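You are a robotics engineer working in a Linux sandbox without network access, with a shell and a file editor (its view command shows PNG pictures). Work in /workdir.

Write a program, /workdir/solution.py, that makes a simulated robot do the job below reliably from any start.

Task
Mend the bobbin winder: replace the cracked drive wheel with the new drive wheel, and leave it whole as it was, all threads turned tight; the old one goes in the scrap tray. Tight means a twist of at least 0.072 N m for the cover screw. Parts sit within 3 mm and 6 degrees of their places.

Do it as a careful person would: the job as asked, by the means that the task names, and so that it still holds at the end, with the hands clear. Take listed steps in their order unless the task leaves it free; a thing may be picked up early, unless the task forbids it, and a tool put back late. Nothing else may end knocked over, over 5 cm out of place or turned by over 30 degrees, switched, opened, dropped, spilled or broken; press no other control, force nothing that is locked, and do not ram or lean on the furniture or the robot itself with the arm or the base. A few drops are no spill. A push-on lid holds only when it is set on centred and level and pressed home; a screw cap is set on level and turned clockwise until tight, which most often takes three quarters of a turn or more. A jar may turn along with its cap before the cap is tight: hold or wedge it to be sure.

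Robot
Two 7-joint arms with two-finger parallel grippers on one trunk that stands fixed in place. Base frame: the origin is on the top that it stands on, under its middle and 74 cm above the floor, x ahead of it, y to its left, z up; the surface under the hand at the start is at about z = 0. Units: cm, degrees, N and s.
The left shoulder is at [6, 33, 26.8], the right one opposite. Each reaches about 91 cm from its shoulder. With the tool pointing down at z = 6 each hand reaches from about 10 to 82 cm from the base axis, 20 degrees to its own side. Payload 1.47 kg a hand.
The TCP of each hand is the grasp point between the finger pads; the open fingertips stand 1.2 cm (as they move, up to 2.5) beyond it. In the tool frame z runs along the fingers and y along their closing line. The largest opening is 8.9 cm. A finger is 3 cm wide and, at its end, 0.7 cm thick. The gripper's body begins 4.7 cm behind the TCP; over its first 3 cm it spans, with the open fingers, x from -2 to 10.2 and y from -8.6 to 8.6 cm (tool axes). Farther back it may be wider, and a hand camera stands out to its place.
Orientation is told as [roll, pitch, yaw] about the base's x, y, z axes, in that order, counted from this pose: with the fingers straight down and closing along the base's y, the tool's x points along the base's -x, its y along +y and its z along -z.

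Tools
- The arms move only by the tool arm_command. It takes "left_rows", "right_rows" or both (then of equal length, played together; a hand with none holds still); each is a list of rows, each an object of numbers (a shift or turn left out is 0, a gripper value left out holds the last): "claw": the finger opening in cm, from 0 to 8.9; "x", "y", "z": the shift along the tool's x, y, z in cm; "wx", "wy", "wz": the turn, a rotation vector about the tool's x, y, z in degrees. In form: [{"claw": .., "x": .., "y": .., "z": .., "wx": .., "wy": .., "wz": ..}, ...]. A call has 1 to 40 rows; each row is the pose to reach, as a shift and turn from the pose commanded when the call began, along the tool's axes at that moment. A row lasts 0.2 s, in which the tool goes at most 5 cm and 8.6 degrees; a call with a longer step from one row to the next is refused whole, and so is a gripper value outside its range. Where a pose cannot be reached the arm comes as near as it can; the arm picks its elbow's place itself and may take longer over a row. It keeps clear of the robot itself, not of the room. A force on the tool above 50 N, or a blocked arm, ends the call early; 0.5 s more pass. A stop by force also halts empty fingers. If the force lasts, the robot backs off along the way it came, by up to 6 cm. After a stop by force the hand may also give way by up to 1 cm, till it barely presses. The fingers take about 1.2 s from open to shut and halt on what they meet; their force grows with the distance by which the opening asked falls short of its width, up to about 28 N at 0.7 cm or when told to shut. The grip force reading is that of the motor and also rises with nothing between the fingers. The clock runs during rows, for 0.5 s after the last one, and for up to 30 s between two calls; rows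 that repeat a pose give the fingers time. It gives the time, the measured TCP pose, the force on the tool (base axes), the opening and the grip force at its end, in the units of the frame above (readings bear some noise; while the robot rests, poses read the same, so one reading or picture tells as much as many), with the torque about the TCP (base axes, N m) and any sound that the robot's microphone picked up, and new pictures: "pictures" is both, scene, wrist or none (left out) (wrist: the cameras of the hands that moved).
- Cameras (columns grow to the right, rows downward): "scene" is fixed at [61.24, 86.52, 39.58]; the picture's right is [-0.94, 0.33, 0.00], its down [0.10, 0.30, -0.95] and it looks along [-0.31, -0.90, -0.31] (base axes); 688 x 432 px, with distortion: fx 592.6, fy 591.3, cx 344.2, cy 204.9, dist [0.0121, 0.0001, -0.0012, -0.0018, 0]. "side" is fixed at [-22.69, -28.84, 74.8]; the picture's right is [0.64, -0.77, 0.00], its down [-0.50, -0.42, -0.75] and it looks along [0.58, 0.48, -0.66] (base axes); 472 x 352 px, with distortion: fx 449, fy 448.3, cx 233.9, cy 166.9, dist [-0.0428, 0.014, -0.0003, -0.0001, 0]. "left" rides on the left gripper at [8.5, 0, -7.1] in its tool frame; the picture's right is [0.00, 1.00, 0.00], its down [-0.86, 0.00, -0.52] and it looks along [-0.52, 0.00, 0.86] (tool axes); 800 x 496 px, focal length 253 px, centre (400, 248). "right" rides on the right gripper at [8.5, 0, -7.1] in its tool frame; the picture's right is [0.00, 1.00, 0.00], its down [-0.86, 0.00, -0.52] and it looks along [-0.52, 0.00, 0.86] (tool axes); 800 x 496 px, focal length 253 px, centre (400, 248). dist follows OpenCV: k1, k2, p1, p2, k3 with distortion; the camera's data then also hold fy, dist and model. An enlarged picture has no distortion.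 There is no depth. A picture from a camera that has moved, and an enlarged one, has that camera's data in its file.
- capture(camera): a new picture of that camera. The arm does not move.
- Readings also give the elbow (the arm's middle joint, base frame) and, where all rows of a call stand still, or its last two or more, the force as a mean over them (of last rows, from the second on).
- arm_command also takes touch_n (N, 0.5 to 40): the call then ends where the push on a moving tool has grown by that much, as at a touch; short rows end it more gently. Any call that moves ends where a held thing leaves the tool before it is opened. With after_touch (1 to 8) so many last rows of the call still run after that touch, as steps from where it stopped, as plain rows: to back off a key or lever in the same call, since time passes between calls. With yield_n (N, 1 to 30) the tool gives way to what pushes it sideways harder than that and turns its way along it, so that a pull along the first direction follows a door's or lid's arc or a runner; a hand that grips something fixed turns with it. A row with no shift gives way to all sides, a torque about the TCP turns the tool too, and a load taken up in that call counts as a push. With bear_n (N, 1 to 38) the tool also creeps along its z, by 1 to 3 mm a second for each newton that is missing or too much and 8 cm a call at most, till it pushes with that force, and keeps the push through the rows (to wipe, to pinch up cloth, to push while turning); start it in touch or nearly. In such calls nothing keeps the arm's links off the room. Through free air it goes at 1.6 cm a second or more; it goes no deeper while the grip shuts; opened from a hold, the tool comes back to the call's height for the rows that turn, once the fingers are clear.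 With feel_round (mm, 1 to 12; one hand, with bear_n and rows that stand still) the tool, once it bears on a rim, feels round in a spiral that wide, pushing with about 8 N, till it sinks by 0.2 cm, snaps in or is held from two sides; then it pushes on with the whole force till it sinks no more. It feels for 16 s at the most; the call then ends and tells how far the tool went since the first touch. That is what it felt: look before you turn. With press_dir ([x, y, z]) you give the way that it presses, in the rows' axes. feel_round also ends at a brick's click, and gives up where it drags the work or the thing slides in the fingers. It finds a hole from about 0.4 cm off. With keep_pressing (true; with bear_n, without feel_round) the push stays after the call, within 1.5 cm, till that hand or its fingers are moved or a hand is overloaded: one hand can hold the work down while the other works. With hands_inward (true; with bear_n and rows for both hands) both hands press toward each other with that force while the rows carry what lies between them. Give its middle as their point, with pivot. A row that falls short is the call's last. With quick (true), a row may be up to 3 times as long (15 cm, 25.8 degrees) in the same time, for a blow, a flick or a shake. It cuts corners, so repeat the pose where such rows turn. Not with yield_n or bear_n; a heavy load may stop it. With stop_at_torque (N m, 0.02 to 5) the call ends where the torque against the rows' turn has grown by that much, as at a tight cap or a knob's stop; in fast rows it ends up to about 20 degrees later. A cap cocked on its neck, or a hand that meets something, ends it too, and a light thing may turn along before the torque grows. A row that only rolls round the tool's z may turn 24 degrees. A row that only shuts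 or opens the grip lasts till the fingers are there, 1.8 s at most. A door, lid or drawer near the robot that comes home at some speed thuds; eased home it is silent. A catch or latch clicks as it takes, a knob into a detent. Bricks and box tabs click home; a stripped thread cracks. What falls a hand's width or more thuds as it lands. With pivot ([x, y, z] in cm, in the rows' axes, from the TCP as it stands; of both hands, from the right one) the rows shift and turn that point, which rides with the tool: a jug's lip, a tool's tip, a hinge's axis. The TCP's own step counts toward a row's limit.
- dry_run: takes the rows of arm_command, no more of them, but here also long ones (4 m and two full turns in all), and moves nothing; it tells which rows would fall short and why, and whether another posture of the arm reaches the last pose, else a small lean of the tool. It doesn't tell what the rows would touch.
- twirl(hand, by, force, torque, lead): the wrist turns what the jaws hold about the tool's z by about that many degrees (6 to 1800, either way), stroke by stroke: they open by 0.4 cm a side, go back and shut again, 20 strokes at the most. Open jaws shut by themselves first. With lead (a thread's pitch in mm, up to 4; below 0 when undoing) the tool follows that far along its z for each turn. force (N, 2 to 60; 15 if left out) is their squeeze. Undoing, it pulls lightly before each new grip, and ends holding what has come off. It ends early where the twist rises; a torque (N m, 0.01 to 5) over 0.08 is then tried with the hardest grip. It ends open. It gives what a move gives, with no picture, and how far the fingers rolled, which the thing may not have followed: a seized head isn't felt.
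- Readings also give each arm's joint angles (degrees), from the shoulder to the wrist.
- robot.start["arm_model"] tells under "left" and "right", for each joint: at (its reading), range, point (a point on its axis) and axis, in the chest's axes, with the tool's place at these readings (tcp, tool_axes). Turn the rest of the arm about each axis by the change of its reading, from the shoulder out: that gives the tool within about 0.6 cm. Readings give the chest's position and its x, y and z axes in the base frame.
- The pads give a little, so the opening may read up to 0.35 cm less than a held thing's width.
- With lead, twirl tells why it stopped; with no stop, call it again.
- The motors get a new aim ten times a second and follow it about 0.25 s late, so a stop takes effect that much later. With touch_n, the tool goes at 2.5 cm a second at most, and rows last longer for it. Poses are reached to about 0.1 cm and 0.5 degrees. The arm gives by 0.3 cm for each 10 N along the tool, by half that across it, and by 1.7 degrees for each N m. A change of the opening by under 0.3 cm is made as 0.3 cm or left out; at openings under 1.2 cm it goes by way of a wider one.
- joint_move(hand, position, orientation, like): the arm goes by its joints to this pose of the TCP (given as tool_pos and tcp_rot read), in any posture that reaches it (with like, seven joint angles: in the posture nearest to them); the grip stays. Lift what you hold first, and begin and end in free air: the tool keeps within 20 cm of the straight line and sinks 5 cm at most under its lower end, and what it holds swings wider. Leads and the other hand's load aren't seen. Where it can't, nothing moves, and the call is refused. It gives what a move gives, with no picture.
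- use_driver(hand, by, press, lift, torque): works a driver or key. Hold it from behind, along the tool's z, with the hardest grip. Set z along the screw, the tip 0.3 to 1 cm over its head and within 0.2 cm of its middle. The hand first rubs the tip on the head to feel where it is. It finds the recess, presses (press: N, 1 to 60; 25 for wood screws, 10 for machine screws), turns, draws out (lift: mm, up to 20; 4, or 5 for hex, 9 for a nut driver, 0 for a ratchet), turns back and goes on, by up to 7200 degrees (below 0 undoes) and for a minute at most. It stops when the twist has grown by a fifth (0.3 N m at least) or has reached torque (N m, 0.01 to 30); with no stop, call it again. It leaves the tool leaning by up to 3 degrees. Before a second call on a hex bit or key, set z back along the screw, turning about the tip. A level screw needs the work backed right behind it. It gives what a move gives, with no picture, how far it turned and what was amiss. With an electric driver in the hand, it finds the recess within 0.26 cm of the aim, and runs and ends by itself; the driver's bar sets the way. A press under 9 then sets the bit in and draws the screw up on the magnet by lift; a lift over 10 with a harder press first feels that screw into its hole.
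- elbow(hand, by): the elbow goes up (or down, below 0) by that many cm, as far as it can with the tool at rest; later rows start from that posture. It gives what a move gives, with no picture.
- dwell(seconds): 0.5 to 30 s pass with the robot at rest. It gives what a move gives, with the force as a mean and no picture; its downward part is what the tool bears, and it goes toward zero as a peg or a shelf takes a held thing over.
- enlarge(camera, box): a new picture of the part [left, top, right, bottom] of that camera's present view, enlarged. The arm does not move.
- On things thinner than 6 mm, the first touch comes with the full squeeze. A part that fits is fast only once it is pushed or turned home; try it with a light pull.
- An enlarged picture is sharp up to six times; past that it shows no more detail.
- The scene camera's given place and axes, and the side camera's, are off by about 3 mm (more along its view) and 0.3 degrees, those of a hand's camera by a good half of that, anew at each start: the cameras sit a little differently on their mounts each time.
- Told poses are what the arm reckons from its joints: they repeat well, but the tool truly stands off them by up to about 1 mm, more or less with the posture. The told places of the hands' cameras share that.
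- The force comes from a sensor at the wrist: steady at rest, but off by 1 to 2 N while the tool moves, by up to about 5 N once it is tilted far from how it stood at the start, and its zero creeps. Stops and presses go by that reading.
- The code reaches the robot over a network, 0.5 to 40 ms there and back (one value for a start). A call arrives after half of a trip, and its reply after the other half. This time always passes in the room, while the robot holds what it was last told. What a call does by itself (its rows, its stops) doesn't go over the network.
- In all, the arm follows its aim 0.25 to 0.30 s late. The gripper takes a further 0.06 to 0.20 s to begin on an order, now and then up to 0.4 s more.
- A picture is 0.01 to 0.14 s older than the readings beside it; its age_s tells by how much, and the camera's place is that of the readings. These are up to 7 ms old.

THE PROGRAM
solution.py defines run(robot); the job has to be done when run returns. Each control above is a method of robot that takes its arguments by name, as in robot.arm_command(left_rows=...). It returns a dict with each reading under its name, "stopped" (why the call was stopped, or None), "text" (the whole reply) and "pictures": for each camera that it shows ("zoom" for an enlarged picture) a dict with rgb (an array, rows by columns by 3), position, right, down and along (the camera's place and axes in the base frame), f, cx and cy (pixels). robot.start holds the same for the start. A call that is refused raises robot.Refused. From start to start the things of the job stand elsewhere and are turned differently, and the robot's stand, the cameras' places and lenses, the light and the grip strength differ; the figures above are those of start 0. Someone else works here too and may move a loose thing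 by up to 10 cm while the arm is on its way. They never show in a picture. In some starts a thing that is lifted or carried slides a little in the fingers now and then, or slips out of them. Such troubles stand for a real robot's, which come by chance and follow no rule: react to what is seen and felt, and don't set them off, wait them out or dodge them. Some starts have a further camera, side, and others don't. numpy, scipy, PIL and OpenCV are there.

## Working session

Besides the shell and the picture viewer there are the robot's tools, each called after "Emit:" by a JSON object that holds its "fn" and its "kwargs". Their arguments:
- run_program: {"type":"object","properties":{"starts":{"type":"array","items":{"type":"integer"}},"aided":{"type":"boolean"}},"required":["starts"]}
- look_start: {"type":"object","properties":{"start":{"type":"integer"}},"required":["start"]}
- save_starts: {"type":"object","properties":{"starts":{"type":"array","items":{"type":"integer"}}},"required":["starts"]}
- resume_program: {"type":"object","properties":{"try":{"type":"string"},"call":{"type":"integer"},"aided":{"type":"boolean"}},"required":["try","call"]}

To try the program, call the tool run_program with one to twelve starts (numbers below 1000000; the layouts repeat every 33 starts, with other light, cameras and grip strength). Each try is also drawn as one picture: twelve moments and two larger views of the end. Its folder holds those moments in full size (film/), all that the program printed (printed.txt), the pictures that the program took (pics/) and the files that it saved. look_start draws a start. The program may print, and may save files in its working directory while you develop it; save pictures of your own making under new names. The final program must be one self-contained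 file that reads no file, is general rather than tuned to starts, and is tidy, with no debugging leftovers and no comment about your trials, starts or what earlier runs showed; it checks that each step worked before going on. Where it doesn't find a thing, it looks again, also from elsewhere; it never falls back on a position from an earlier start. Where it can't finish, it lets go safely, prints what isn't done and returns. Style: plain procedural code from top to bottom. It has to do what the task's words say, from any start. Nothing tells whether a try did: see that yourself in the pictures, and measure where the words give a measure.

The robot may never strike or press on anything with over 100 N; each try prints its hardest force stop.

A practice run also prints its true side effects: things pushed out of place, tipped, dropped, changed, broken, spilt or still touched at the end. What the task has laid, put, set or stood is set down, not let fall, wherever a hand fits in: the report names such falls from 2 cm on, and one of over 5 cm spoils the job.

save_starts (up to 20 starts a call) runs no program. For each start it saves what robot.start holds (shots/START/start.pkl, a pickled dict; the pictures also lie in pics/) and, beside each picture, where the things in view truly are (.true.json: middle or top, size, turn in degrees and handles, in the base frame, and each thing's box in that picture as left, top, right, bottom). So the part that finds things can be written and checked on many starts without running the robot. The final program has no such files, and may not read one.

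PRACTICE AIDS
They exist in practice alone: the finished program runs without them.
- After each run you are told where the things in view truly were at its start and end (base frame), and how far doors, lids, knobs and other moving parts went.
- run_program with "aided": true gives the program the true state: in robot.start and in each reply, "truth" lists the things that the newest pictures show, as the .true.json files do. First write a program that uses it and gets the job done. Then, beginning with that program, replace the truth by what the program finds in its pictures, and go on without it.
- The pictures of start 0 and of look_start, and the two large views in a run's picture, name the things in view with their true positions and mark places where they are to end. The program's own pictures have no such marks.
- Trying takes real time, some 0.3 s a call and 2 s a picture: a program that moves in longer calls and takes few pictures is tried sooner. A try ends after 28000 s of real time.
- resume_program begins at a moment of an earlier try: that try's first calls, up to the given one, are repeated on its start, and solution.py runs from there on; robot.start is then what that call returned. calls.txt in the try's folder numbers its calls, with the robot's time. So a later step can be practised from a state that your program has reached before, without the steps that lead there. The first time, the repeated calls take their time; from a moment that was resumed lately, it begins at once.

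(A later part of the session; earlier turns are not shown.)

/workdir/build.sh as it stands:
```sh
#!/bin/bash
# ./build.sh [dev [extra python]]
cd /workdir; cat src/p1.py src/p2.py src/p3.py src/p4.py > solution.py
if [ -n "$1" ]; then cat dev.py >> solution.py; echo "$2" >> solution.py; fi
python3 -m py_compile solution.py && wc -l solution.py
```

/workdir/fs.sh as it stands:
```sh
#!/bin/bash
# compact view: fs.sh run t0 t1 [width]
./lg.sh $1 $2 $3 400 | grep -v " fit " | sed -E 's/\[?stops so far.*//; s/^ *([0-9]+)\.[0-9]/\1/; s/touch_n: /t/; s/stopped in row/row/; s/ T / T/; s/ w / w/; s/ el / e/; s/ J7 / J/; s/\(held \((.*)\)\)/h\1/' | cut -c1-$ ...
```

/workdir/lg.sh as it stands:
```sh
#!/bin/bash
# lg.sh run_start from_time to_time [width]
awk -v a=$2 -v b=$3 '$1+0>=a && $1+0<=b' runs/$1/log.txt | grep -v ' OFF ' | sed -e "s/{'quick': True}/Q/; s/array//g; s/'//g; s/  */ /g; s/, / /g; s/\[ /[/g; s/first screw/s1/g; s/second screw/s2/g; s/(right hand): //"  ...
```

```bash
cd /workdir && cat off2.py pk.py | head -120; ls; ls runs 2>/dev/null | tail -30 | tr '\n' ' '
```

```text
"""offline helpers for the dev layer's pkl files"""
import pickle, cv2, numpy as np, importlib.util, os, sys, glob
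src=''.join(open(f'/workdir/src/p{i}.py').read() for i in (1,2,3,4))
import types; S=types.ModuleType('S'); exec(compile(src,'S','exec'),S.__dict__)
np.set_printoptions(precision=2, suppress=True, linewidth=200)
def load(f):
    p=pickle.load(open(f,'rb')); p['rgb']=cv2.imdecode(p['png'],1)
    S.where.clear(); S.where.update(p['where']); S.mount[:]=p['mount']; S.now.update(p['state'])
    return p
def overlay(p,names,changes=(),scale=1):
    im=cv2.resize(p['rgb'][...,::-1].copy(),None,fx=scale,fy=scale,interpolation=cv2.INTER_CUBIC)
    cam=S.camera(p); names=[n for n in names if n in S.SHAPE]
    if names:
        pts,_,_=S.outlines(names,cam['eye'],changes)
        solids=[s for n in S.where if n in S.SHAPE for s in S.SHAPE[n](*S.pose_of(n,changes))]
        ok=S.visible(solids+p['fingers'],pts,cam)
        for x,y in S.project(cam,pts[ok]): cv2.circle(im,(int(round((x+.5)*scale-.5)),int(round((y+.5)*scale-.5))),1,(255,0,255),-1)
    return im
def truth(p,key): return [t for t in p.get('truth') or [] if key in t['name'] and 'centre' in t]
def sheet(ims,out,cols=2,w=640):
    ims=[cv2.resize(i,(w,int(i.shape[0]*w/i.shape[1])),interpolation=cv2.INTER_AREA) for i in ims]
    h=max(i.shape[0] for i in ims); ims=[cv2.copyMakeBorder(i,0,h-i.shape[0],0,0,0) for i in ims]
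    while len(ims)%cols: ims.append(0*ims[0])
    cv2.imwrite(out,np.vstack([np.hstack(ims[i:i+cols]) for i in range(0,len(ims),cols)]))
import sys,pickle,cv2,numpy as np
ims=[]
for f in sys.argv[1:]:
    p=pickle.load(open('/workdir/runs/'+f+'.pkl','rb')); im=cv2.imdecode(p['png'],1)[...,::-1].copy()
    cv2.putText(im,f,(5,20),0,.6,(0,0,255),2); ims.append(im)
    print(f,[(t['name'][-6:],t['centre'],t['yaw'],t['tilt']) for t in p.get('truth') or [] if t['name'] in('cover screw','wheel cover')])
if len(ims)>1 and len(ims)%2: ims.append(0*ims[0])
out=ims[0] if len(ims)==1 else np.vstack([np.hstack(ims[i:i+2]) for i in range(0,len(ims),2)])
cv2.imwrite('/tmp/v.png',out)
__pycache__
build.sh
cal1.py
cal2.py
cal3.py
cal4.py
cal5.py
cal6.py
cal7.py
cal8.py
camchk.py
cc.py
col.py
dev.py
e1.py
e2.py
ed.py
ex0.py
exp.py
exp1.py
exp2.py
exp3.py
exp4.py
exp5.py
exp6.py
exp6h.py
exp7.py
exp8.py
exp8b.py
exp8h.py
exp9.py
fs.sh
lay.py
lg.sh
lib0.py
mont.py
mot.py
off.py
off2.py
offs.py
pics
pk.py
runs
sc.py
shots
solution.py
src
src_028
src_034
src_044
st.sh
start0
survey.py
survey.txt
survey2.py
t1.py
t2.py
t3.py
tcal.py
tmp.py
tsurvey.py
v
vis.py
040_start7 041_start7 042_start7 043_start15 043_start16 043_start18 043_start4 044_start16 044_start18 044_start20 044_start21 044_start22 044_start23 044_start27 044_start30 045_start20 045_start21 045_start30 046_start20 046_start21 046_start24 046_start25 046_start26 046_start28 046_start29 046_start30 047_start20 047_start29 047_start30 047_start31 
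```

```bash
cd /workdir && ./build.sh dev "TRIES=4"
```

```text
1564 solution.py
```

Emit:
{"fn": "run_program", "kwargs": {"starts": [65,66,67,68,69,71,72,73,74,75,76,77], "aided": true}}

```text
start 65: the program ran to its end; ended at 673 s after 502 calls; force stops 0; side effects: none; picture: runs/048_start65/film.png
truly, at the start (base frame, cm): bobbin winder middle [23.7, -20.1, 5.5], turned -96.0 degrees; new drive wheel middle [44.8, -17.6, 1.1], turned -48.0 degrees; wheel cover middle [24.0, -17.1, 6.9], turned -96.0 degrees; bobbin middle [24.0, -17.1, 10.0], turned -96.0 degrees; cover screw middle [24.4, -12.8, 8.0], turned -96.0 degrees; cover screw middle [23.5, -21.5, 8.0], turned -96.0 degrees; bobbin collar middle [24.0, -17.1, 9.0], turned -96.0 degrees; scrap top [23.4, 9.6, 0.4], turned -59.0 degrees; leaflet middle [59.4, -7.5, 13.3], turned -55.0 degrees; cross screwdriver middle [52.3, -31.7, 7.8], turned -48.0 degrees; scrap tray middle [23.4, 9.6, 1.1], turned -59.0 degrees
truly, at the end (base frame, cm): bobbin winder middle [23.7, -20.2, 5.5], turned -96.0 degrees; new drive wheel middle [24.0, -17.2, 6.9], turned -9.0 degrees; wheel cover middle [24.1, -17.4, 6.9], turned -96.0 degrees; bobbin middle [24.0, -17.2, 10.0], turned -92.0 degrees; cover screw middle [24.5, -12.9, 8.0], turned -78.0 degrees; cover screw middle [23.6, -21.6, 8.0], turned -73.0 degrees; bobbin collar middle [24.0, -17.2, 9.0], turned 7.0 degrees; cracked drive wheel middle [23.5, 9.6, 1.5], turned -75.0 degrees; scrap top [23.5, 9.7, 0.4], turned -60.0 degrees; cross screwdriver middle [52.4, -31.7, 7.8], turned -41.0 degrees; scrap tray middle [23.5, 9.7, 1.1], turned -60.0 degrees; leaflet middle [59.4, -7.5, 13.3], turned -55.0 degrees
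The bobbin winder is mended.
t 673.3 cpu 46

start 66: the program ran to its end; ended at 485 s after 439 calls; force stops 0; side effects: none; picture: runs/048_start66/film.png
truly, at the start (base frame, cm): bobbin winder middle [18.6, 1.2, 5.5], turned -88.0 degrees; new drive wheel middle [41.3, 9.1, 1.1], turned -4.0 degrees; wheel cover middle [18.5, 4.2, 6.9], turned -88.0 degrees; bobbin middle [18.5, 4.2, 10.0], turned -88.0 degrees; cover screw middle [18.4, 8.6, 8.0], turned -88.0 degrees; cover screw middle [18.6, -0.2, 8.0], turned -88.0 degrees; bobbin collar middle [18.5, 4.2, 9.0], turned -88.0 degrees; scrap top [35.8, 27.7, 0.4], turned -109.0 degrees; scrap tray middle [35.8, 27.7, 1.1], turned -109.0 degrees; leaflet middle [56.7, 11.9, 13.3], turned -93.0 degrees; cross screwdriver middle [34.1, -24.1, 7.8], turned -90.0 degrees
truly, at the end (base frame, cm): bobbin winder middle [18.6, 0.7, 5.5], turned -88.0 degrees; new drive wheel middle [18.5, 3.6, 6.9], turned 3.0 degrees; wheel cover middle [18.3, 3.7, 7.0], turned -88.0 degrees; bobbin middle [33.5, 0.2, 0.6], turned -107.0 degrees; cover screw middle [18.3, 8.1, 8.5], turned 1.0 degrees; cover screw middle [17.7, -0.4, 8.0], turned -147.0 degrees; bobbin collar middle [31.4, 9.2, 0.5], turned 97.0 degrees; cracked drive wheel middle [35.9, 27.7, 1.5], turned -95.0 degrees; scrap top [35.8, 27.7, 0.4], turned -109.0 degrees; cross screwdriver middle [34.1, -24.1, 7.8], turned -90.0 degrees; scrap tray middle [35.8, 27.7, 1.1], turned -109.0 degrees; leaflet middle [56.7, 11.9, 13.3], turned -93.0 degrees
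Trying again: the screws do not enter their posts.
  t 376.2 step 9
Trying again: the fingers do not get down round the first screw.
  t 448.4 step 10
Trying again: the fingers do not get down round the first screw.
  t 459.4 step 10
Trying again: the fingers do not get down round the first screw.
  t 470.5 step 10
Stopped: the fingers do not get down round the first screw. Not done: run the first screw in; run the second screw in; tighten the first screw; tighten the second screw; put the screwdriver back; put the collar on; press the collar home; put the bobbin on.
t 485.0 cpu 30

start 67: the program ran to its end; ended at 668 s after 487 calls; force stops 0; side effects: none; picture: runs/048_start67/film.png
truly, at the start (base frame, cm): bobbin winder middle [31.4, -21.0, 5.5], turned -55.0 degrees; new drive wheel middle [36.6, -41.3, 1.1], turned -155.0 degrees; wheel cover middle [29.7, -18.5, 6.9], turned -55.0 degrees; bobbin middle [29.7, -18.5, 10.0], turned -55.0 degrees; cover screw middle [27.2, -14.9, 8.0], turned -55.0 degrees; cover screw middle [32.2, -22.1, 8.0], turned -55.0 degrees; bobbin collar middle [29.7, -18.5, 9.0], turned -55.0 degrees; scrap top [11.2, -7.8, 0.4], turned -83.0 degrees; leaflet middle [57.1, -1.5, 13.3], turned -51.0 degrees; cross screwdriver middle [53.9, -33.4, 7.8], turned -47.0 degrees; scrap tray middle [11.2, -7.8, 1.1], turned -83.0 degrees
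truly, at the end (base frame, cm): bobbin winder middle [31.4, -21.0, 5.5], turned -55.0 degrees; new drive wheel middle [29.7, -18.6, 6.9], turned -165.0 degrees; wheel cover middle [29.7, -18.4, 6.9], turned -55.0 degrees; bobbin middle [29.6, -18.5, 10.0], turned -47.0 degrees; cover screw middle [27.2, -14.9, 8.0], turned -22.0 degrees; cover screw middle [32.2, -22.1, 8.0], turned 5.0 degrees; bobbin collar middle [29.7, -18.5, 9.0], turned -11.0 degrees; cracked drive wheel middle [11.5, -7.7, 1.5], turned 58.0 degrees; scrap top [11.2, -7.8, 0.4], turned -83.0 degrees; cross screwdriver middle [54.1, -33.4, 7.8], turned -45.0 degrees; scrap tray middle [11.2, -7.8, 1.1], turned -83.0 degrees; leaflet middle [57.1, -1.5, 13.3], turned -51.0 degrees
The bobbin winder is mended.
t 668.1 cpu 25

start 68: the program ran to its end; ended at 694 s after 527 calls; force stops 0; side effects: none; picture: runs/048_start68/film.png
truly, at the start (base frame, cm): bobbin winder middle [14.2, -17.8, 5.5], turned -50.0 degrees; new drive wheel middle [24.4, -4.5, 1.1], turned -119.0 degrees; wheel cover middle [12.2, -15.5, 6.9], turned -50.0 degrees; bobbin middle [12.2, -15.5, 10.0], turned -50.0 degrees; cover screw middle [9.4, -12.2, 8.0], turned -50.0 degrees; cover screw middle [15.1, -18.9, 8.0], turned -50.0 degrees; bobbin collar middle [12.2, -15.5, 9.0], turned -50.0 degrees; scrap top [16.5, 3.5, 0.4], turned -30.0 degrees; cross screwdriver middle [49.2, -31.6, 7.8], turned -45.0 degrees; leaflet middle [49.7, 3.1, 13.3], turned -35.0 degrees; scrap tray middle [16.5, 3.5, 1.1], turned -30.0 degrees
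truly, at the end (base frame, cm): bobbin winder middle [14.2, -17.9, 5.5], turned -50.0 degrees; new drive wheel middle [12.3, -15.6, 6.9], turned -73.0 degrees; wheel cover middle [12.3, -15.5, 6.9], turned -50.0 degrees; bobbin middle [12.3, -15.5, 10.0], turned -39.0 degrees; cover screw middle [9.4, -12.2, 8.0], turned 8.0 degrees; cover screw middle [15.1, -18.9, 8.0], turned -13.0 degrees; bobbin collar middle [12.2, -15.6, 9.0], turned 32.0 degrees; scrap top [16.5, 3.6, 0.4], turned -30.0 degrees; scrap tray middle [16.5, 3.6, 1.1], turned -30.0 degrees; leaflet middle [49.7, 3.1, 13.3], turned -35.0 degrees; cross screwdriver middle [49.2, -31.6, 7.8], turned -44.0 degrees
The bobbin winder is mended.
t 694.1 cpu 20

start 69: the program ran to its end; ended at 671 s after 501 calls; force stops 0; side effects: none; picture: runs/048_start69/film.png
truly, at the start (base frame, cm): bobbin winder middle [31.3, -11.2, 5.5], turned -47.0 degrees; new drive wheel middle [28.4, -32.7, 1.1], turned 72.0 degrees; wheel cover middle [29.2, -9.0, 6.9], turned -47.0 degrees; bobbin middle [29.2, -9.0, 10.0], turned -47.0 degrees; cover screw middle [26.3, -5.8, 8.0], turned -47.0 degrees; cover screw middle [32.2, -12.3, 8.0], turned -47.0 degrees; bobbin collar middle [29.2, -9.0, 9.0], turned -47.0 degrees; scrap top [15.6, -16.6, 0.4], turned -53.0 degrees; cross screwdriver middle [51.9, -30.0, 7.8], turned -41.0 degrees; leaflet middle [51.2, 4.9, 13.3], turned -44.0 degrees
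truly, at the end (base frame, cm): bobbin winder middle [31.3, -11.2, 5.5], turned -47.0 degrees; new drive wheel middle [29.3, -9.0, 6.9], turned 179.0 degrees; wheel cover middle [29.2, -9.1, 6.9], turned -48.0 degrees; bobbin middle [29.3, -9.1, 10.0], turned -30.0 degrees; cover screw middle [26.2, -5.8, 8.0], turned 18.0 degrees; cover screw middle [32.2, -12.3, 8.0], turned 17.0 degrees; bobbin collar middle [29.2, -9.0, 9.0], turned 17.0 degrees; cracked drive wheel middle [15.5, -16.7, 1.5], turned -95.0 degrees; scrap top [15.6, -16.6, 0.4], turned -53.0 degrees; scrap tray middle [15.6, -16.6, 1.1], turned -53.0 degrees; leaflet middle [51.2, 4.9, 13.3], turned -44.0 degrees; cross screwdriver middle [51.8, -30.0, 7.8], turned -48.0 degrees
The bobbin winder is mended.
t 670.9 cpu 47

start 71: the program ran to its end; ended at 707 s after 568 calls; force stops 0; side effects: none; picture: runs/048_start71/film.png
truly, at the start (base frame, cm): bobbin winder middle [29.6, -14.6, 5.5], turned -23.0 degrees; new drive wheel middle [12.5, -40.7, 1.1], turned 105.0 degrees; wheel cover middle [26.9, -13.5, 6.9], turned -23.0 degrees; bobbin middle [26.9, -13.5, 10.0], turned -23.0 degrees; cover screw middle [22.8, -11.7, 8.0], turned -23.0 degrees; cover screw middle [30.9, -15.2, 8.0], turned -23.0 degrees; bobbin collar middle [26.9, -13.5, 9.0], turned -23.0 degrees; scrap top [18.8, 5.2, 0.4], turned -63.0 degrees; cross screwdriver middle [44.9, -35.2, 7.8], turned -52.0 degrees; leaflet middle [51.2, -0.8, 13.3], turned -58.0 degrees; scrap tray middle [18.8, 5.2, 1.1], turned -63.0 degrees
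truly, at the end (base frame, cm): bobbin winder middle [29.6, -14.7, 5.5], turned -23.0 degrees; new drive wheel middle [26.9, -13.5, 6.9], turned 148.0 degrees; wheel cover middle [26.8, -13.5, 6.9], turned -24.0 degrees; bobbin middle [26.9, -13.5, 10.0], turned -6.0 degrees; cover screw middle [22.8, -11.8, 8.0], turned 32.0 degrees; cover screw middle [30.9, -15.2, 8.0], turned 77.0 degrees; bobbin collar middle [26.9, -13.5, 9.0], turned 7.0 degrees; cracked drive wheel middle [18.8, 5.0, 1.5], turned 37.0 degrees; scrap top [18.8, 5.3, 0.4], turned -63.0 degrees; leaflet middle [51.2, -0.8, 13.3], turned -58.0 degrees; cross screwdriver middle [44.6, -35.4, 7.8], turned -52.0 degrees; scrap tray middle [18.8, 5.3, 1.1], turned -63.0 degrees
The bobbin winder is mended.
t 707.3 cpu 34

start 72: the program ran to its end; ended at 690 s after 491 calls; force stops 0; side effects: none; picture: runs/048_start72/film.png
truly, at the start (base frame, cm): bobbin winder middle [31.5, -20.8, 5.5], turned -6.0 degrees; new drive wheel middle [36.5, -39.7, 1.1], turned -48.0 degrees; wheel cover middle [28.5, -20.5, 6.9], turned -6.0 degrees; bobbin middle [28.5, -20.5, 10.0], turned -6.0 degrees; cover screw middle [24.1, -20.0, 8.0], turned -6.0 degrees; cover screw middle [32.9, -21.0, 8.0], turned -6.0 degrees; bobbin collar middle [28.5, -20.5, 9.0], turned -6.0 degrees; scrap top [31.4, 3.1, 0.4], turned -20.0 degrees; leaflet middle [58.2, 4.4, 13.3], turned -38.0 degrees; scrap tray middle [31.4, 3.1, 1.1], turned -20.0 degrees; cross screwdriver middle [59.7, -30.0, 7.8], turned -39.0 degrees
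truly, at the end (base frame, cm): bobbin winder middle [31.5, -20.9, 5.5], turned -6.0 degrees; new drive wheel middle [28.5, -20.6, 6.9], turned -7.0 degrees; wheel cover middle [28.4, -20.5, 6.9], turned -6.0 degrees; bobbin middle [28.5, -20.6, 10.0], turned -2.0 degrees; cover screw middle [24.1, -20.1, 8.0], turned 7.0 degrees; cover screw middle [32.9, -21.0, 8.0], turned 62.0 degrees; bobbin collar middle [28.5, -20.6, 9.0], turned 42.0 degrees; cracked drive wheel middle [31.4, 3.0, 1.5], turned 37.0 degrees; scrap top [31.4, 3.2, 0.4], turned -20.0 degrees; scrap tray middle [31.4, 3.2, 1.1], turned -20.0 degrees; cross screwdriver middle [59.9, -30.1, 7.8], turned -24.0 degrees; leaflet middle [58.2, 4.4, 13.3], turned -38.0 degrees
The bobbin winder is mended.
t 690.1 cpu 45

start 73: the program ran to its end; ended at 661 s after 510 calls; force stops 0; side effects: none; picture: runs/048_start73/film.png
truly, at the start (base frame, cm): bobbin winder middle [34.6, -14.1, 5.5], turned -24.0 degrees; new drive wheel middle [26.5, -37.1, 1.1], turned -106.0 degrees; wheel cover middle [31.9, -12.9, 6.9], turned -24.0 degrees; bobbin middle [31.9, -12.9, 10.0], turned -24.0 degrees; cover screw middle [27.8, -11.1, 8.0], turned -24.0 degrees; cover screw middle [35.9, -14.7, 8.0], turned -24.0 degrees; bobbin collar middle [31.9, -12.9, 9.0], turned -24.0 degrees; scrap top [15.3, -1.0, 0.4], turned -49.0 degrees; leaflet middle [54.8, -2.1, 13.3], turned -44.0 degrees; cross screwdriver middle [52.8, -33.6, 7.8], turned -51.0 degrees; scrap tray middle [15.3, -1.0, 1.1], turned -49.0 degrees
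truly, at the end (base frame, cm): bobbin winder middle [34.6, -14.2, 5.5], turned -24.0 degrees; new drive wheel middle [31.8, -13.0, 6.9], turned -86.0 degrees; wheel cover middle [31.7, -12.9, 6.9], turned -25.0 degrees; bobbin middle [31.8, -12.9, 10.0], turned -35.0 degrees; cover screw middle [27.8, -11.2, 8.0], turned 62.0 degrees; cover screw middle [35.8, -14.8, 8.0], turned 72.0 degrees; bobbin collar middle [31.8, -13.0, 9.0], turned 3.0 degrees; cracked drive wheel middle [15.4, -1.2, 1.5], turned 36.0 degrees; scrap top [15.3, -1.0, 0.4], turned -49.0 degrees; leaflet middle [54.8, -2.1, 13.3], turned -44.0 degrees; scrap tray middle [15.3, -1.0, 1.1], turned -49.0 degrees; cross screwdriver middle [52.9, -33.8, 7.8], turned -51.0 degrees
The bobbin winder is mended.
t 661.3 cpu 24

start 74: the simulator could not run this start; take another

start 75: the program ran to its end; ended at 710 s after 590 calls; force stops 0; side effects: none; picture: runs/048_start75/film.png
truly, at the start (base frame, cm): bobbin winder middle [20.2, -21.0, 5.5], turned -74.0 degrees; new drive wheel middle [32.8, -12.4, 1.1], turned 27.0 degrees; wheel cover middle [19.3, -18.1, 6.9], turned -74.0 degrees; bobbin middle [19.3, -18.1, 10.0], turned -74.0 degrees; cover screw middle [18.1, -13.9, 8.0], turned -74.0 degrees; cover screw middle [20.5, -22.3, 8.0], turned -74.0 degrees; bobbin collar middle [19.3, -18.1, 9.0], turned -74.0 degrees; scrap top [28.2, 1.5, 0.4], turned 137.0 degrees; leaflet middle [57.4, -1.3, 13.3], turned -49.0 degrees; cross screwdriver middle [52.0, -28.2, 7.8], turned -45.0 degrees; scrap tray middle [28.2, 1.5, 1.1], turned 137.0 degrees
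truly, at the end (base frame, cm): bobbin winder middle [20.0, -21.2, 5.5], turned -74.0 degrees; new drive wheel middle [19.2, -18.3, 6.9], turned 68.0 degrees; wheel cover middle [19.2, -18.2, 6.9], turned -75.0 degrees; bobbin middle [19.2, -18.3, 10.0], turned -65.0 degrees; cover screw middle [18.0, -14.0, 8.0], turned -120.0 degrees; cover screw middle [20.3, -22.5, 8.0], turned -12.0 degrees; bobbin collar middle [19.2, -18.3, 9.0], turned 64.0 degrees; cracked drive wheel middle [28.0, 1.4, 1.5], turned -96.0 degrees; scrap top [28.2, 1.6, 0.4], turned 137.0 degrees; scrap tray middle [28.2, 1.6, 1.1], turned 137.0 degrees; cross screwdriver middle [52.1, -28.4, 7.8], turned -45.0 degrees; leaflet middle [57.4, -1.3, 13.3], turned -49.0 degrees
The bobbin winder is mended.
t 710.5 cpu 33

start 76: the program ran to its end; ended at 705 s after 532 calls; force stops 0; side effects: none; picture: runs/048_start76/film.png
truly, at the start (base frame, cm): bobbin winder middle [17.1, -19.7, 5.5], turned -49.0 degrees; new drive wheel middle [42.1, -38.2, 1.1], turned -156.0 degrees; wheel cover middle [15.1, -17.5, 6.9], turned -49.0 degrees; bobbin middle [15.1, -17.5, 10.0], turned -49.0 degrees; cover screw middle [12.2, -14.2, 8.0], turned -49.0 degrees; cover screw middle [18.0, -20.8, 8.0], turned -49.0 degrees; bobbin collar middle [15.1, -17.5, 9.0], turned -49.0 degrees; scrap top [24.1, -5.8, 0.4], turned -30.0 degrees; leaflet middle [50.7, 2.9, 13.3], turned -59.0 degrees; scrap tray middle [24.1, -5.8, 1.1], turned -30.0 degrees; cross screwdriver middle [54.9, -30.6, 7.8], turned -40.0 degrees
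truly, at the end (base frame, cm): bobbin winder middle [17.1, -19.7, 5.5], turned -48.0 degrees; new drive wheel middle [15.1, -17.5, 6.9], turned -49.0 degrees; wheel cover middle [15.1, -17.4, 6.9], turned -49.0 degrees; bobbin middle [15.1, -17.4, 10.0], turned -57.0 degrees; cover screw middle [12.2, -14.2, 8.0], turned 44.0 degrees; cover screw middle [18.0, -20.8, 8.0], turned 14.0 degrees; bobbin collar middle [15.1, -17.5, 9.0], turned 70.0 degrees; cracked drive wheel middle [23.9, -5.9, 1.5], turned -95.0 degrees; scrap top [24.1, -5.7, 0.4], turned -30.0 degrees; scrap tray middle [24.1, -5.7, 1.1], turned -30.0 degrees; leaflet middle [50.7, 2.9, 13.3], turned -59.0 degrees; cross screwdriver middle [55.0, -30.7, 7.8], turned -40.0 degrees
The bobbin winder is mended.
t 704.5 cpu 28

start 77: the program ran to its end; ended at 652 s after 496 calls; force stops 0; side effects: none; picture: runs/048_start77/film.png
truly, at the start (base frame, cm): bobbin winder middle [37.0, -19.7, 5.5], turned -36.0 degrees; new drive wheel middle [47.0, -39.3, 1.1], turned 64.0 degrees; wheel cover middle [34.6, -18.0, 6.9], turned -36.0 degrees; bobbin middle [34.6, -18.0, 10.0], turned -36.0 degrees; cover screw middle [31.0, -15.4, 8.0], turned -36.0 degrees; cover screw middle [38.2, -20.6, 8.0], turned -36.0 degrees; bobbin collar middle [34.6, -18.0, 9.0], turned -36.0 degrees; scrap top [19.2, -4.5, 0.4], turned -66.0 degrees; cross screwdriver middle [53.9, -29.1, 7.8], turned -40.0 degrees; leaflet middle [48.9, -2.3, 13.3], turned -34.0 degrees; scrap tray middle [19.2, -4.5, 1.1], turned -66.0 degrees
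truly, at the end (base frame, cm): bobbin winder middle [37.0, -19.8, 5.5], turned -36.0 degrees; new drive wheel middle [34.6, -18.1, 6.9], turned 74.0 degrees; wheel cover middle [34.5, -18.0, 6.9], turned -37.0 degrees; bobbin middle [34.6, -18.1, 10.0], turned -32.0 degrees; cover screw middle [31.0, -15.5, 8.0], turned -15.0 degrees; cover screw middle [38.1, -20.6, 8.0], turned -14.0 degrees; bobbin collar middle [34.6, -18.0, 9.0], turned -13.0 degrees; cracked drive wheel middle [19.0, -4.4, 1.5], turned 35.0 degrees; scrap top [19.2, -4.4, 0.4], turned -66.0 degrees; cross screwdriver middle [53.8, -29.3, 7.8], turned -40.0 degrees; leaflet middle [48.9, -2.3, 13.3], turned -34.0 degrees; scrap tray middle [19.2, -4.4, 1.1], turned -66.0 degrees
The bobbin winder is mended.
t 651.8 cpu 22
```

```bash
cd /workdir && grep STEP runs/048_start66/log.txt | tail -4 | cut -c1-100; ./fs.sh 048_start66 335 380 200 | head -70
```

```text
 286.8 #187 STEP old wheel scrap ()
 308.8 #210 STEP new wheel seat ()
 330.8 #234 STEP cover seat ()
 441.2 #389 STEP None run_in ('first screw',)
335 #240 r 1 Q [49.42 -21.69 8.58] [0.0 0.1 -160.0] F [-0.1 -0.5 0.0] T0.0 w7.97 e55 J-5 
336 #242 r 1 [49.4 -21.73 6.1] [0.1 0.2 -159.9] F [0.0 -0.8 0.1] T0.01 w7.97 e54 J-4 
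338 #243 r 6 {t5} [49.42 -21.67 3.05] [0.1 0.2 -160.0] F [0.0 -0.4 0.0] T0.01 w7.97 e53 J-4 
339 #244 r 1 [49.42 -21.67 3.08] [0.1 0.2 -160.0] F [-0.2 -0.7 0.2] T0.01 w5.81 e53 J-4 
341 #245 r 5 {t12} [49.4 -21.65 5.34] [0.1 0.2 -160.0] F [-0.4 -0.8 -0.5] T0.0 w5.81 e54 J-4 h[49.35 -21.7  2.24] 
344 #248 r 11 Q [18.57 -4.83 18.2] [-0.3 0.3 -88.5] F [-0.2 -0.9 -0.7] T0.0 w5.81 e54 J-37 h[18.58 -4.89 15.1 ] 
344 #249 measured winder True [18.44 4.22 -0.02] -88.6 [3.3 3.3] [(in winder [18.6 1.2 5.5] -88.0 0) (ive wheel [18.5 4.2 6.9] 2.0 0) (eel cover [18.6 -4.8 16.0] -89.0 0) (bobbin [33.5 0.2 0.6] -107.0
346 #251 r 2 Q [18.4 4.32 16.65] [0.0 0.2 -88.4] F [-0.3 -0.7 -0.8] T0.01 w5.81 e56 J-26 h[18.43 4.26 13.55] 
347 #253 r 1 [18.48 4.16 16.42] [0.0 0.2 -88.5] F [-0.3 -0.5 -0.5] T0.0 w5.81 e56 J-26 h[18.5  4.16 12.1 ] 
353 #255 r 28 {t4} [18.41 4.19 11.06] [0.0 0.2 -88.4] F [-0.2 -0.8 -0.3] T0.01 w5.81 e56 J-23 h[18.43 4.19 6.74] 
353 #258 POSTS [-0.02 -0.06 -0.34] [-0.03 -0.06 -0.31] [-0.1 -0.01] [-0.04 0.14] [1.94 1.82] [0 0]
355 #259 r 6 [18.43 4.16 10.83] [0.0 0.2 -88.4] F [-0.2 -0.8 -0.7] T0.0 w5.81 e56 J-23 h[18.45 4.16 6.51] 
355 #262 POSTS [-0.01 -0.01 -0.14] [-0.02 -0.01 -0.1 ] [-0.1 -0.03] [-0.03 0.12] [1.94 1.86] [0 0]
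357 #263 r 3 [18.39 4.15 10.72] [0.0 0.2 -88.4] F [-0.3 -0.8 -0.6] T0.01 w5.81 e56 J-23 h[18.41 4.15 6.4 ] 
357 #266 POSTS [-0.01 -0.02 -0.03] [-0.02 -0.02 0.01] [-0.1 -0.03] [-0.03 0.12] [1.93 1.85] [0 0]
358 #267 r 3 [18.41 4.15 10.63] [0.0 0.2 -88.4] F [-0.3 -0.7 -0.4] T0.01 w5.81 e56 J-23 h[18.43 4.15 6.31] 
358 #270 POSTS [-0.01 -0.02 0.09] [-0.02 -0.02 0.12] [-0.07 -0.03] [-0.01 0.1 ] [1.9 1.86] [0 0]
360 #271 r 3 [18.43 4.14 10.5] [0.0 0.2 -88.5] F [-0.1 -0.8 -0.7] T0.01 w5.81 e56 J-23 h[18.45 4.14 6.18] 
360 #274 POSTS [0.03 -0.09 0.15] [0.01 -0.09 0.32] [-0.22 0.03] [0.01 -0.01] [1.53 1.85] [0 5]
362 #275 r 6 [18.41 4.08 10.93] [0.0 0.2 -88.4] F [-0.3 -0.7 -0.6] T0.01 w5.81 e56 J-23 h[18.43 4.08 6.61] 
362 #278 POSTS [-0.03 -0.02 -0.23] [-0.07 -0.02 -0.2 ] [-0.06 0.27] [-0.04 0.33] [1.67 2.2 ] [4 5]
365 #279 r 6 [18.35 4.06 10.91] [0.1 0.5 -88.4] F [-0.5 2.0 -0.3] T0.02 w5.81 e56 J-23 h[18.38 4.09 6.59] 
365 #282 POSTS [0.13 -0.12 -0.27] [0.01 -0.13 -0.12] [0.06 0.14] [-0.04 0.12] [1.5 2. ] [4 5]
368 #283 r 6 [18.43 4.0 11.01] [0.1 0.8 -87.6] F [0.2 3.2 0.3] T-0.02 w5.81 e56 J-25 h[18.46 4.05 6.69] 
368 #286 POSTS [-0.12 0.02 -0.28] [-0.06 0.02 -0.33] [-0.07 0.3 ] [-0.09 0.34] [1.62 2.26] [4 4]
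370 #287 r 6 [18.4 3.96 10.88] [0.1 0.8 -87.9] F [-0.2 3.9 0.8] T0.0 w5.81 e56 J-24 h[18.43 4.01 6.56] 
370 #290 POSTS [-0.04 0.01 -0.17] [-0.03 0.01 -0.22] [-0.06 0.33] [-0.07 0.36] [1.69 1.92] [4 4]
373 #291 r 6 [18.38 3.89 10.84] [0.1 0.7 -87.9] F [-0.2 4.2 0.5] T-0.02 w5.81 e56 J-24 h[18.41 3.93 6.52] 
373 #294 POSTS [-0.03 -0.11 -0.13] [0.04 -0.11 -0.09] [-0.09 0.16] [-0.01 0.21] [1.65 2.11] [4 5]
376 #295 r 6 [18.4 3.76 11.04] [-0.2 1.2 -88.2] F [-0.9 5.2 0.9] T0.02 w5.81 e56 J-25 h[18.4  3.84 6.72] 
376 #295 MISHAP <run_path>.Mishap: the screws do not enter their posts
376 #297 truth [(in winder [18.6 0.9 5.5] -88.0 0) (ive wheel [18.5 3.8 6.9] 3.0 0) (eel cover [18.5 3.8 8.2] -88.0 3) (bobbin [33.5 0.2 0.6] -107.0 0) (ver screw [18.3 8.3 9.0] 13.0 3) (ver screw [17
378 #298 r 2 {t10} [18.45 3.5 15.76] [-0.3 0.3 -88.4] F [-0.3 -0.8 -1.1] T0.0 w5.81 e56 J-27 h[18.45 3.51 11.44] 
379 #299 elbow [2.91 -32.22 56.41]
```

```bash
cd /workdir && ./lg.sh 048_start66 357.5 366 260 | grep -v " r " | head -20; ./fs.sh 048_start66 376 450 230 | sed -n 3,60p | grep -v " Q " | cut -c1-330; grep "truth" runs/048_start66/log.txt | head -2 | cut -c1-600
```

```text
 358.7 #268 fit 038_winder [0. 0. 0.] {winder: 0.91 body: 0.94 cover: 0.93 all: 0.92} (winder ([-0.02 0.01 -0.  0.08 -0.01 0.05])) (cover ([0.03 -0.02 0.01 0.03 -0.01 0.03]))
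 358.7 #270 POSTS [-0.01 -0.02 0.09] [-0.02 -0.02 0.12] [-0.07 -0.03] [-0.01 0.1 ] [1.9 1.86] [0 0]
 360.2 #272 fit 041_winder [0. 0. 0.] {winder: 0.88 body: 0.91 cover: 0.39 all: 0.59} (winder ([0.05 -0.03 0.  0.09 -0.03 0.23])) (cover ([-0.03 -0.  -0.01 -0.02 -0.49 -0.32]))
 360.2 #272 fit 041_winder [0.2 0. 0. ] {winder: 0.88 body: 0.94 cover: 0.48 all: 0.65} (winder ([0.05 -0.03 0.01 0.08 -0.03 0.23])) (cover ([0.06 -0.02 0.01 -0.05 -0.97 -0.29]))
 360.2 #272 fit 041_winder [-0.2 0. 0. ] {winder: 0.88 body: 0.94 cover: 0.39 all: 0.59} (winder ([0.05 -0.03 0.01 0.08 -0.03 0.23])) (cover ([-0.03 -0.  -0.01 -0.01 -0.42 -0.29]))
 360.2 #272 fit 041_winder [0. 0.2 0. ] {winder: 0.88 body: 0.91 cover: 0.39 all: 0.59} (winder ([0.05 -0.03 0.01 0.08 -0.03 0.23])) (cover ([-0.03 -0.  -0.01 -0.01 -0.43 -0.29]))
 360.2 #272 fit 041_winder [0. -0.2 0. ] {winder: 0.88 body: 0.94 cover: 0.47 all: 0.64} (winder ([0.05 -0.03 0.  0.09 -0.03 0.23])) (cover ([0.06 -0.03 0.01 -0.04 -1.06 -0. ]))
 360.2 #274 POSTS [0.03 -0.09 0.15] [0.01 -0.09 0.32] [-0.22 0.03] [0.01 -0.01] [1.53 1.85] [0 5]
 362.9 #276 fit 044_winder [0. 0. 0.] {winder: 0.96 body: 0.85 cover: 0.31 all: 0.55} (winder ([-0.06 -0.1  -0.01 0.  -0.02 0.29])) (cover ([-0.03 0.01 0.  0.  -0.13 -0.26]))
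 362.9 #276 fit 044_winder [0.2 0. 0. ] {winder: 0.96 body: 0.85 cover: 0.31 all: 0.55} (winder ([-0.06 -0.1  -0.01 0.  -0.02 0.29])) (cover ([-0.02 0.01 0.  0.01 -0.12 -0.29]))
 362.9 #276 fit 044_winder [-0.2 0. 0. ] {winder: 0.96 body: 0.85 cover: 0.31 all: 0.55} (winder ([-0.06 -0.1  -0.01 0.  -0.02 0.29])) (cover ([-0.02 0.01 0.  0.01 -0.12 -0.29]))
 362.9 #276 fit 044_winder [0. 0.2 0. ] {winder: 0.96 body: 0.85 cover: 0.32 all: 0.55} (winder ([-0.06 -0.1  -0.01 0.  -0.02 0.29])) (cover ([-0.02 0.01 0.  0.01 -0.13 -0.28]))
 362.9 #276 fit 044_winder [0. -0.2 0. ] {winder: 0.96 body: 0.85 cover: 0.31 all: 0.55} (winder ([-0.06 -0.1  -0.01 0.  -0.02 0.29])) (cover ([-0.03 0.01 0.  0.  -0.13 -0.26]))
 362.9 #278 POSTS [-0.03 -0.02 -0.23] [-0.07 -0.02 -0.2 ] [-0.06 0.27] [-0.04 0.33] [1.67 2.2 ] [4 5]
 365.6 #280 fit 047_winder [0. 0. 0.] {winder: 0.94 body: 0.88 cover: 0.56 all: 0.7} (winder ([0.  -0.01 -0.01 -0.02 0.03 0.02])) (cover ([0.06 -0.03 0.  -0.09 -1.23 0.21]))
 365.6 #280 fit 047_winder [0.2 0. 0. ] {winder: 0.94 body: 0.88 cover: 0.56 all: 0.7} (winder ([0.  -0.01 -0.01 -0.02 0.03 0.02])) (cover ([0.06 -0.04 0.  -0.09 -1.22 0.22]))
 365.6 #280 fit 047_winder [-0.2 0. 0. ] {winder: 0.94 body: 0.88 cover: 0.56 all: 0.7} (winder ([0.  -0.01 -0.01 -0.02 0.03 0.02])) (cover ([0.06 -0.04 0.  -0.09 -1.23 0.21]))
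 365.6 #280 fit 047_winder [0. 0.2 0. ] {winder: 0.94 body: 0.88 cover: 0.56 all: 0.7} (winder ([0.  -0.01 -0.01 -0.02 0.04 0.01])) (cover ([0.06 -0.03 0.  -0.09 -1.23 0.21]))
 365.6 #280 fit 047_winder [0. -0.2 0. ] {winder: 0.94 body: 0.88 cover: 0.56 all: 0.7} (winder ([0.  -0.01 -0.01 -0.02 0.03 0.02])) (cover ([0.06 -0.03 0.  -0.09 -1.23 0.21]))
 365.6 #282 POSTS [0.13 -0.12 -0.27] [0.01 -0.13 -0.12] [0.06 0.14] [-0.04 0.12] [1.5 2. ] [4 5]
376 #297 truth [(in winder [18.6 0.9 5.5] -88.0 0) (ive wheel [18.5 3.8 6.9] 3.0 0) (eel cover [18.5 3.8 8.2] -88.0 3) (bobbin [33.5 0.2 0.6] -107.0 0) (ver screw [18.3 8.3 9.0] 13.0 3) (ver screw [17.8 -0.5 9.4] -29.0 4) (in coll
378 #298 r 2 {t10} [18.45 3.5 15.76] [-0.3 0.3 -88.4] F [-0.3 -0.8 -1.1] T0.0 w5.81 e56 J-27 h[18.45 3.51 11.44] 
379 #299 elbow [2.91 -32.22 56.41]
386 #304 r 11 {t3} [49.48 -21.06 4.74] [-0.1 0.5 -159.6] F [-0.1 -0.9 0.4] T0.0 w5.81 e54 J-4 h[49.51 -21.06 0.42] row 10 TOUCH 
387 #305 r 1 [49.34 -21.04 4.74] [-0.1 0.5 -159.6] F [-0.4 -0.6 0.1] T0.0 w7.97 e54 J-4 
388 #306 r 2 [49.37 -21.05 11.14] [-0.1 0.5 -159.6] F [-0.1 -0.7 -0.3] T0.01 w7.97 e55 J-5 
391 #312 measured cover True [49.48 -20.95 -0. ] -160.1 [3.12 3.24] [(eel cover [49.6 -21.0 1.5] -160.0 0) (ver screw [53.6 -19.5 2.5] -59.0 0) (ver screw [45.3 -21.4 2.7] -106.0 1)]
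393 #316 r 1 [49.54 -20.96 6.12] [0.2 0.1 19.8] F [-0.2 -0.9 0.0] T0.0 w7.97 e54 J174 
395 #317 r 6 {t5} [49.49 -20.96 3.12] [0.2 0.1 19.7] F [-0.4 -0.7 -0.1] T0.0 w7.97 e53 J174 
397 #318 r 1 [49.49 -20.96 3.13] [0.2 0.0 19.7] F [-0.3 -0.7 0.1] T0.0 w5.81 e53 J174 
398 #319 r 5 {t12} [49.52 -20.9 5.32] [0.2 0.0 19.7] F [-0.1 -0.9 -0.7] T0.0 w5.81 e54 J174 h[49.51 -20.89 2.19] 
403 #323 measured winder True [18.36 3.63 -0.02] -87.7 [3.3 3.3] [(in winder [18.6 0.7 5.5] -88.0 0) (ive wheel [18.5 3.6 6.9] 3.0 0) (eel cover [18.0 12.9 15.9] -88.0 0) (bobbin [33.5 0.2 0.6] -107.0 0) (ver screw [17.8 17.3 16.9
405 #327 r 1 [18.29 3.62 15.63] [0.3 0.1 92.3] F [-0.2 -1.0 -0.5] T0.01 w5.81 e56 J154 h[18.3  3.6  12.01] 
411 #329 r 27 {t4} [18.31 3.63 10.22] [0.3 0.1 92.3] F [-0.3 -0.9 -0.7] T0.01 w5.81 e56 J157 h[18.32 3.61 6.6 ] 
411 #332 POSTS [0.06 0.06 -0.2 ] [0.08 0.06 -0.19] [-0.07 0.06] [0.03 -0.16] [2. 1.42] [0 0]
414 #333 r 6 [18.4 3.68 10.23] [0.0 0.5 92.8] F [-0.5 -0.8 -0.7] T0.01 w5.81 e56 J157 h[18.43 3.64 6.61] 
414 #336 POSTS [-0.01 0.02 -0.17] [-0.06 0.01 -0.23] [-0.07 0.03] [0.06 -0.2 ] [2.06 1.42] [1 1]
416 #337 r 6 [18.31 3.72 10.15] [0.0 0.5 92.3] F [-0.2 -1.1 -0.6] T0.01 w5.81 e56 J158 h[18.34 3.68 6.53] 
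416 #340 POSTS [0.02 -0.04 -0.08] [0.04 -0.04 -0.14] [-0.07 0.09] [-0.01 -0.16] [2.01 1.47] [1 0]
418 #341 r 6 [18.39 3.66 10.21] [0.0 0.5 92.3] F [-0.2 -1.2 -0.5] T0.01 w5.81 e56 J157 h[18.42 3.62 6.59] 
418 #344 POSTS [-0.05 0.01 -0.16] [-0.02 0.01 -0.22] [-0.07 0.07] [-0.03 -0.16] [2.02 1.37] [1 0]
419 #345 r 3 [18.39 3.7 10.13] [0.0 0.4 92.2] F [-0.3 -1.0 -0.5] T0.01 w5.81 e56 J158 h[18.42 3.66 6.51] 
419 #348 POSTS [-0.05 0.01 -0.06] [-0.02 0.01 -0.11] [-0.07 0.06] [0.01 -0.24] [2.02 1.41] [1 1]
421 #349 r 3 [18.41 3.68 10.0] [-0.1 0.4 92.2] F [-0.2 -0.9 -0.7] T0.01 w5.81 e56 J158 h[18.45 3.64 6.38] 
421 #352 POSTS [-0.06 0.01 0.06] [-0.03 0.01 0. ] [-0.07 0.06] [0.01 -0.24] [2.03 1.47] [1 1]
422 #353 r 3 [18.41 3.69 9.89] [-0.1 0.4 92.3] F [-0.5 -0.7 -0.6] T0.01 w5.81 e56 J158 h[18.45 3.65 6.27] 
422 #356 POSTS [-0.05 0.01 0.17] [-0.03 0.01 0.12] [-0.07 0.07] [0. -0.24] [2.03 1.39] [1 1]
424 #357 r 3 [18.4 3.67 9.78] [-0.1 0.4 92.3] F [-0.2 -1.2 -0.5] T0.0 w5.81 e56 J158 h[18.44 3.63 6.16] 
424 #360 POSTS [-0.05 0.01 0.29] [-0.03 0.01 0.24] [-0.06 -0.01] [0. -0.26] [2.01 1.41] [1 1]
426 #361 r 6 [18.31 3.73 10.24] [0.0 0.5 92.3] F [-0.3 -0.9 -0.7] T0.0 w5.81 e56 J158 h[18.34 3.69 6.62] 
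426 #364 POSTS [0.03 -0.03 -0.18] [0.06 -0.03 -0.24] [-0.06 0.03] [0. -0.2] [2.03 1.41] [1 0]
427 #365 r 3 [18.33 3.72 10.15] [0.0 0.4 92.2] F [-0.1 -1.0 -0.5] T0.01 w5.81 e56 J158 h[18.36 3.68 6.53] 
427 #368 POSTS [0.02 -0.03 -0.08] [0.05 -0.03 -0.13] [-0.06 0.03] [-0.01 -0.16] [2.03 1.44] [1 1]
429 #369 r 3 [18.34 3.72 10.01] [-0.1 0.4 92.2] F [-0.4 -0.9 -0.4] T0.01 w5.81 e56 J158 h[18.38 3.68 6.39] 
429 #372 POSTS [0.02 -0.03 0.05] [0.05 -0.03 -0.01] [-0.06 0.03] [0.03 -0.16] [2.04 1.46] [1 1]
431 #373 r 3 [18.34 3.71 9.9] [-0.1 0.4 92.2] F [-0.6 -0.8 -0.5] T0.01 w5.81 e56 J158 h[18.38 3.67 6.28] 
431 #376 POSTS [0.02 -0.03 0.16] [0.05 -0.03 0.11] [-0.04 0. ] [0.01 -0.24] [2. 1.39] [1 0]
432 #377 r 3 [18.32 3.72 9.78] [-0.1 0.4 92.2] F [-0.3 -0.7 -0.2] T0.01 w5.81 e56 J158 h[18.36 3.68 6.16] 
432 #380 POSTS [0.02 -0.03 0.28] [0.05 -0.03 0.23] [0.01 -0.04] [0. -0.24] [2.02 1.42] [1 0]
434 #381 r 3 [18.37 3.71 9.64] [0.3 0.3 92.2] F [-0.8 -0.7 -1.8] T0.02 w5.81 e56 J157 h[18.38 3.68 6.02] 
434 #384 POSTS [-0.02 -0.02 0.42] [0. -0.02 0.39] [-0.03 -0.01] [0.01 -0.24] [1.98 1.44] [0 0]
436 #385 r 10 [18.38 3.7 9.36] [0.3 0.2 92.2] F [-0.5 -1.2 -0.5] T0.01 w5.81 e56 J157 h[18.39 3.67 5.74] 
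438 #386 r 6 {t7} [18.42 3.74 9.17] [0.2 0.0 92.3] F [-0.8 -1.8 0.8] T0.02 w5.81 e56 J158 h[18.44 3.73 5.55] row 6 TOUCH 
440 #387 r 1 [18.42 3.74 9.16] [0.2 0.0 92.3] F [-0.6 -0.8 0.0] T0.01 w8.04 e56 J158 
441 #388 r 2 [18.34 3.72 15.54] [0.1 0.1 92.3] F [-0.3 -0.9 0.7] T0.0 w8.04 e56 J154 
441 #389 STEP None run_in (s1,)
444 #393 measured winder True [18.39 3.72 -0.02] -87.9 [9.36 9.36] [(in winder [18.6 0.7 5.5] -88.0 0) (ive wheel [18.5 3.6 6.9] 3.0 0) (eel cover [18.5 3.8 7.0] -88.0 0) (bobbin [33.5 0.2 0.6] -107.0 0) (ver screw [18.3 8.1 8.5] 
445 #394 elbow [4.01 -35.9 56.4]
446 #395 r 1 [18.55 -0.67 12.19] [-0.1 -0.1 -120.1] F [-0.5 -0.8 0.3] T0.01 w1.99 e57 J7 
448 #396 r 12 {t3} [18.53 -0.58 11.3] [-0.1 0.0 -120.1] F [-0.1 -0.8 0.0] T0.0 w1.99 e57 J7 row 9 TOUCH 
448 #396 MISHAP <run_path>.Mishap: the fingers do not get down round the s1
448 #398 truth [(in winder [18.6 0.7 5.5] -88.0 0) (ive wheel [18.5 3.6 6.9] 3.0 0) (eel cover [18.5 3.6 7.0] -86.0 0) (bobbin [33.5 0.2 0.6] -107.0 0) (ver screw [18.3 8.1 8.5] 1.0 0) (ver screw [17.7 -0.6 8.0] -73.0 3) (in colla
 376.2 #297    truth [('in winder', [18.6, 0.9, 5.5], -88.0, 0), ('ive wheel', [18.5, 3.8, 6.9], 3.0, 0), ('eel cover', [18.5, 3.8, 8.2], -88.0, 3), ('bobbin', [33.5, 0.2, 0.6], -107.0, 0), ('ver screw', [18.3, 8.3, 9.0], 13.0, 3), ('ver screw', [17.8, -0.5, 9.4], -29.0, 4), ('in collar', [31.4, 9.2, 0.5], 97.0, 0), ('ive wheel', [35.9, 27.7, 1.5], -95.0, 0), ('crap tray', [35.8, 27.7, 1.1], -109.0, 0), ('rewdriver', [34.1, -24.1, 7.8], -90.0, 1), ('leaflet', [56.7, 11.9, 13.3], -93.0, 0)]
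 448.4 #398    truth [('in winder', [18.6, 0.7, 5.5], -88.0, 0), ('ive wheel', [18.5, 3.6, 6.9], 3.0, 0), ('eel cover', [18.5, 3.6, 7.0], -86.0, 0), ('bobbin', [33.5, 0.2, 0.6], -107.0, 0), ('ver screw', [18.3, 8.1, 8.5], 1.0, 0), ('ver screw', [17.7, -0.6, 8.0], -73.0, 3), ('in collar', [31.4, 9.2, 0.5], 97.0, 0), ('ive wheel', [35.9, 27.7, 1.5], -95.0, 0), ('rewdriver', [34.1, -24.1, 7.8], -90.0, 1), ('crap tray', [35.8, 27.7, 1.1], -109.0, 0), ('leaflet', [56.7, 11.9, 13.3], -93.0, 0)]
```

```bash
cd /workdir && ls runs/048_start66/*.pkl | sed -n 36,48p | xargs -n1 basename | tr '\n' ' '; python3 pk.py 048_start66/038_winder 048_start66/041_winder 048_start66/044_winder 048_start66/047_winder | cut -c1-260
```

```text
036_first_screw.pkl 037_second_screw.pkl 038_winder.pkl 039_first_screw.pkl 040_second_screw.pkl 041_winder.pkl 042_first_screw.pkl 043_second_screw.pkl 044_winder.pkl 045_first_screw.pkl 046_second_screw.pkl 047_winder.pkl 048_first_screw.pkl 048_start66/038_winder [(' cover', [18.5, 4.2, 7.7], -89.0, 0), (' screw', [18.3, 8.6, 8.8], 9.0, 0), (' screw', [18.5, -0.2, 8.8], -17.0, 0)]
048_start66/041_winder [(' cover', [18.5, 4.1, 7.6], -89.0, 4), (' screw', [18.4, 8.6, 8.5], 11.0, 0), (' screw', [18.1, -0.1, 8.9], -25.0, 3)]
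048_start66/044_winder [(' cover', [18.5, 4.0, 8.0], -89.0, 4), (' screw', [18.3, 8.5, 8.8], 13.0, 4), (' screw', [17.9, -0.2, 9.4], -29.0, 3)]
048_start66/047_winder [(' cover', [18.5, 4.0, 8.0], -89.0, 4), (' screw', [18.3, 8.5, 8.8], 13.0, 4), (' screw', [17.8, -0.2, 9.4], -30.0, 5)]
```

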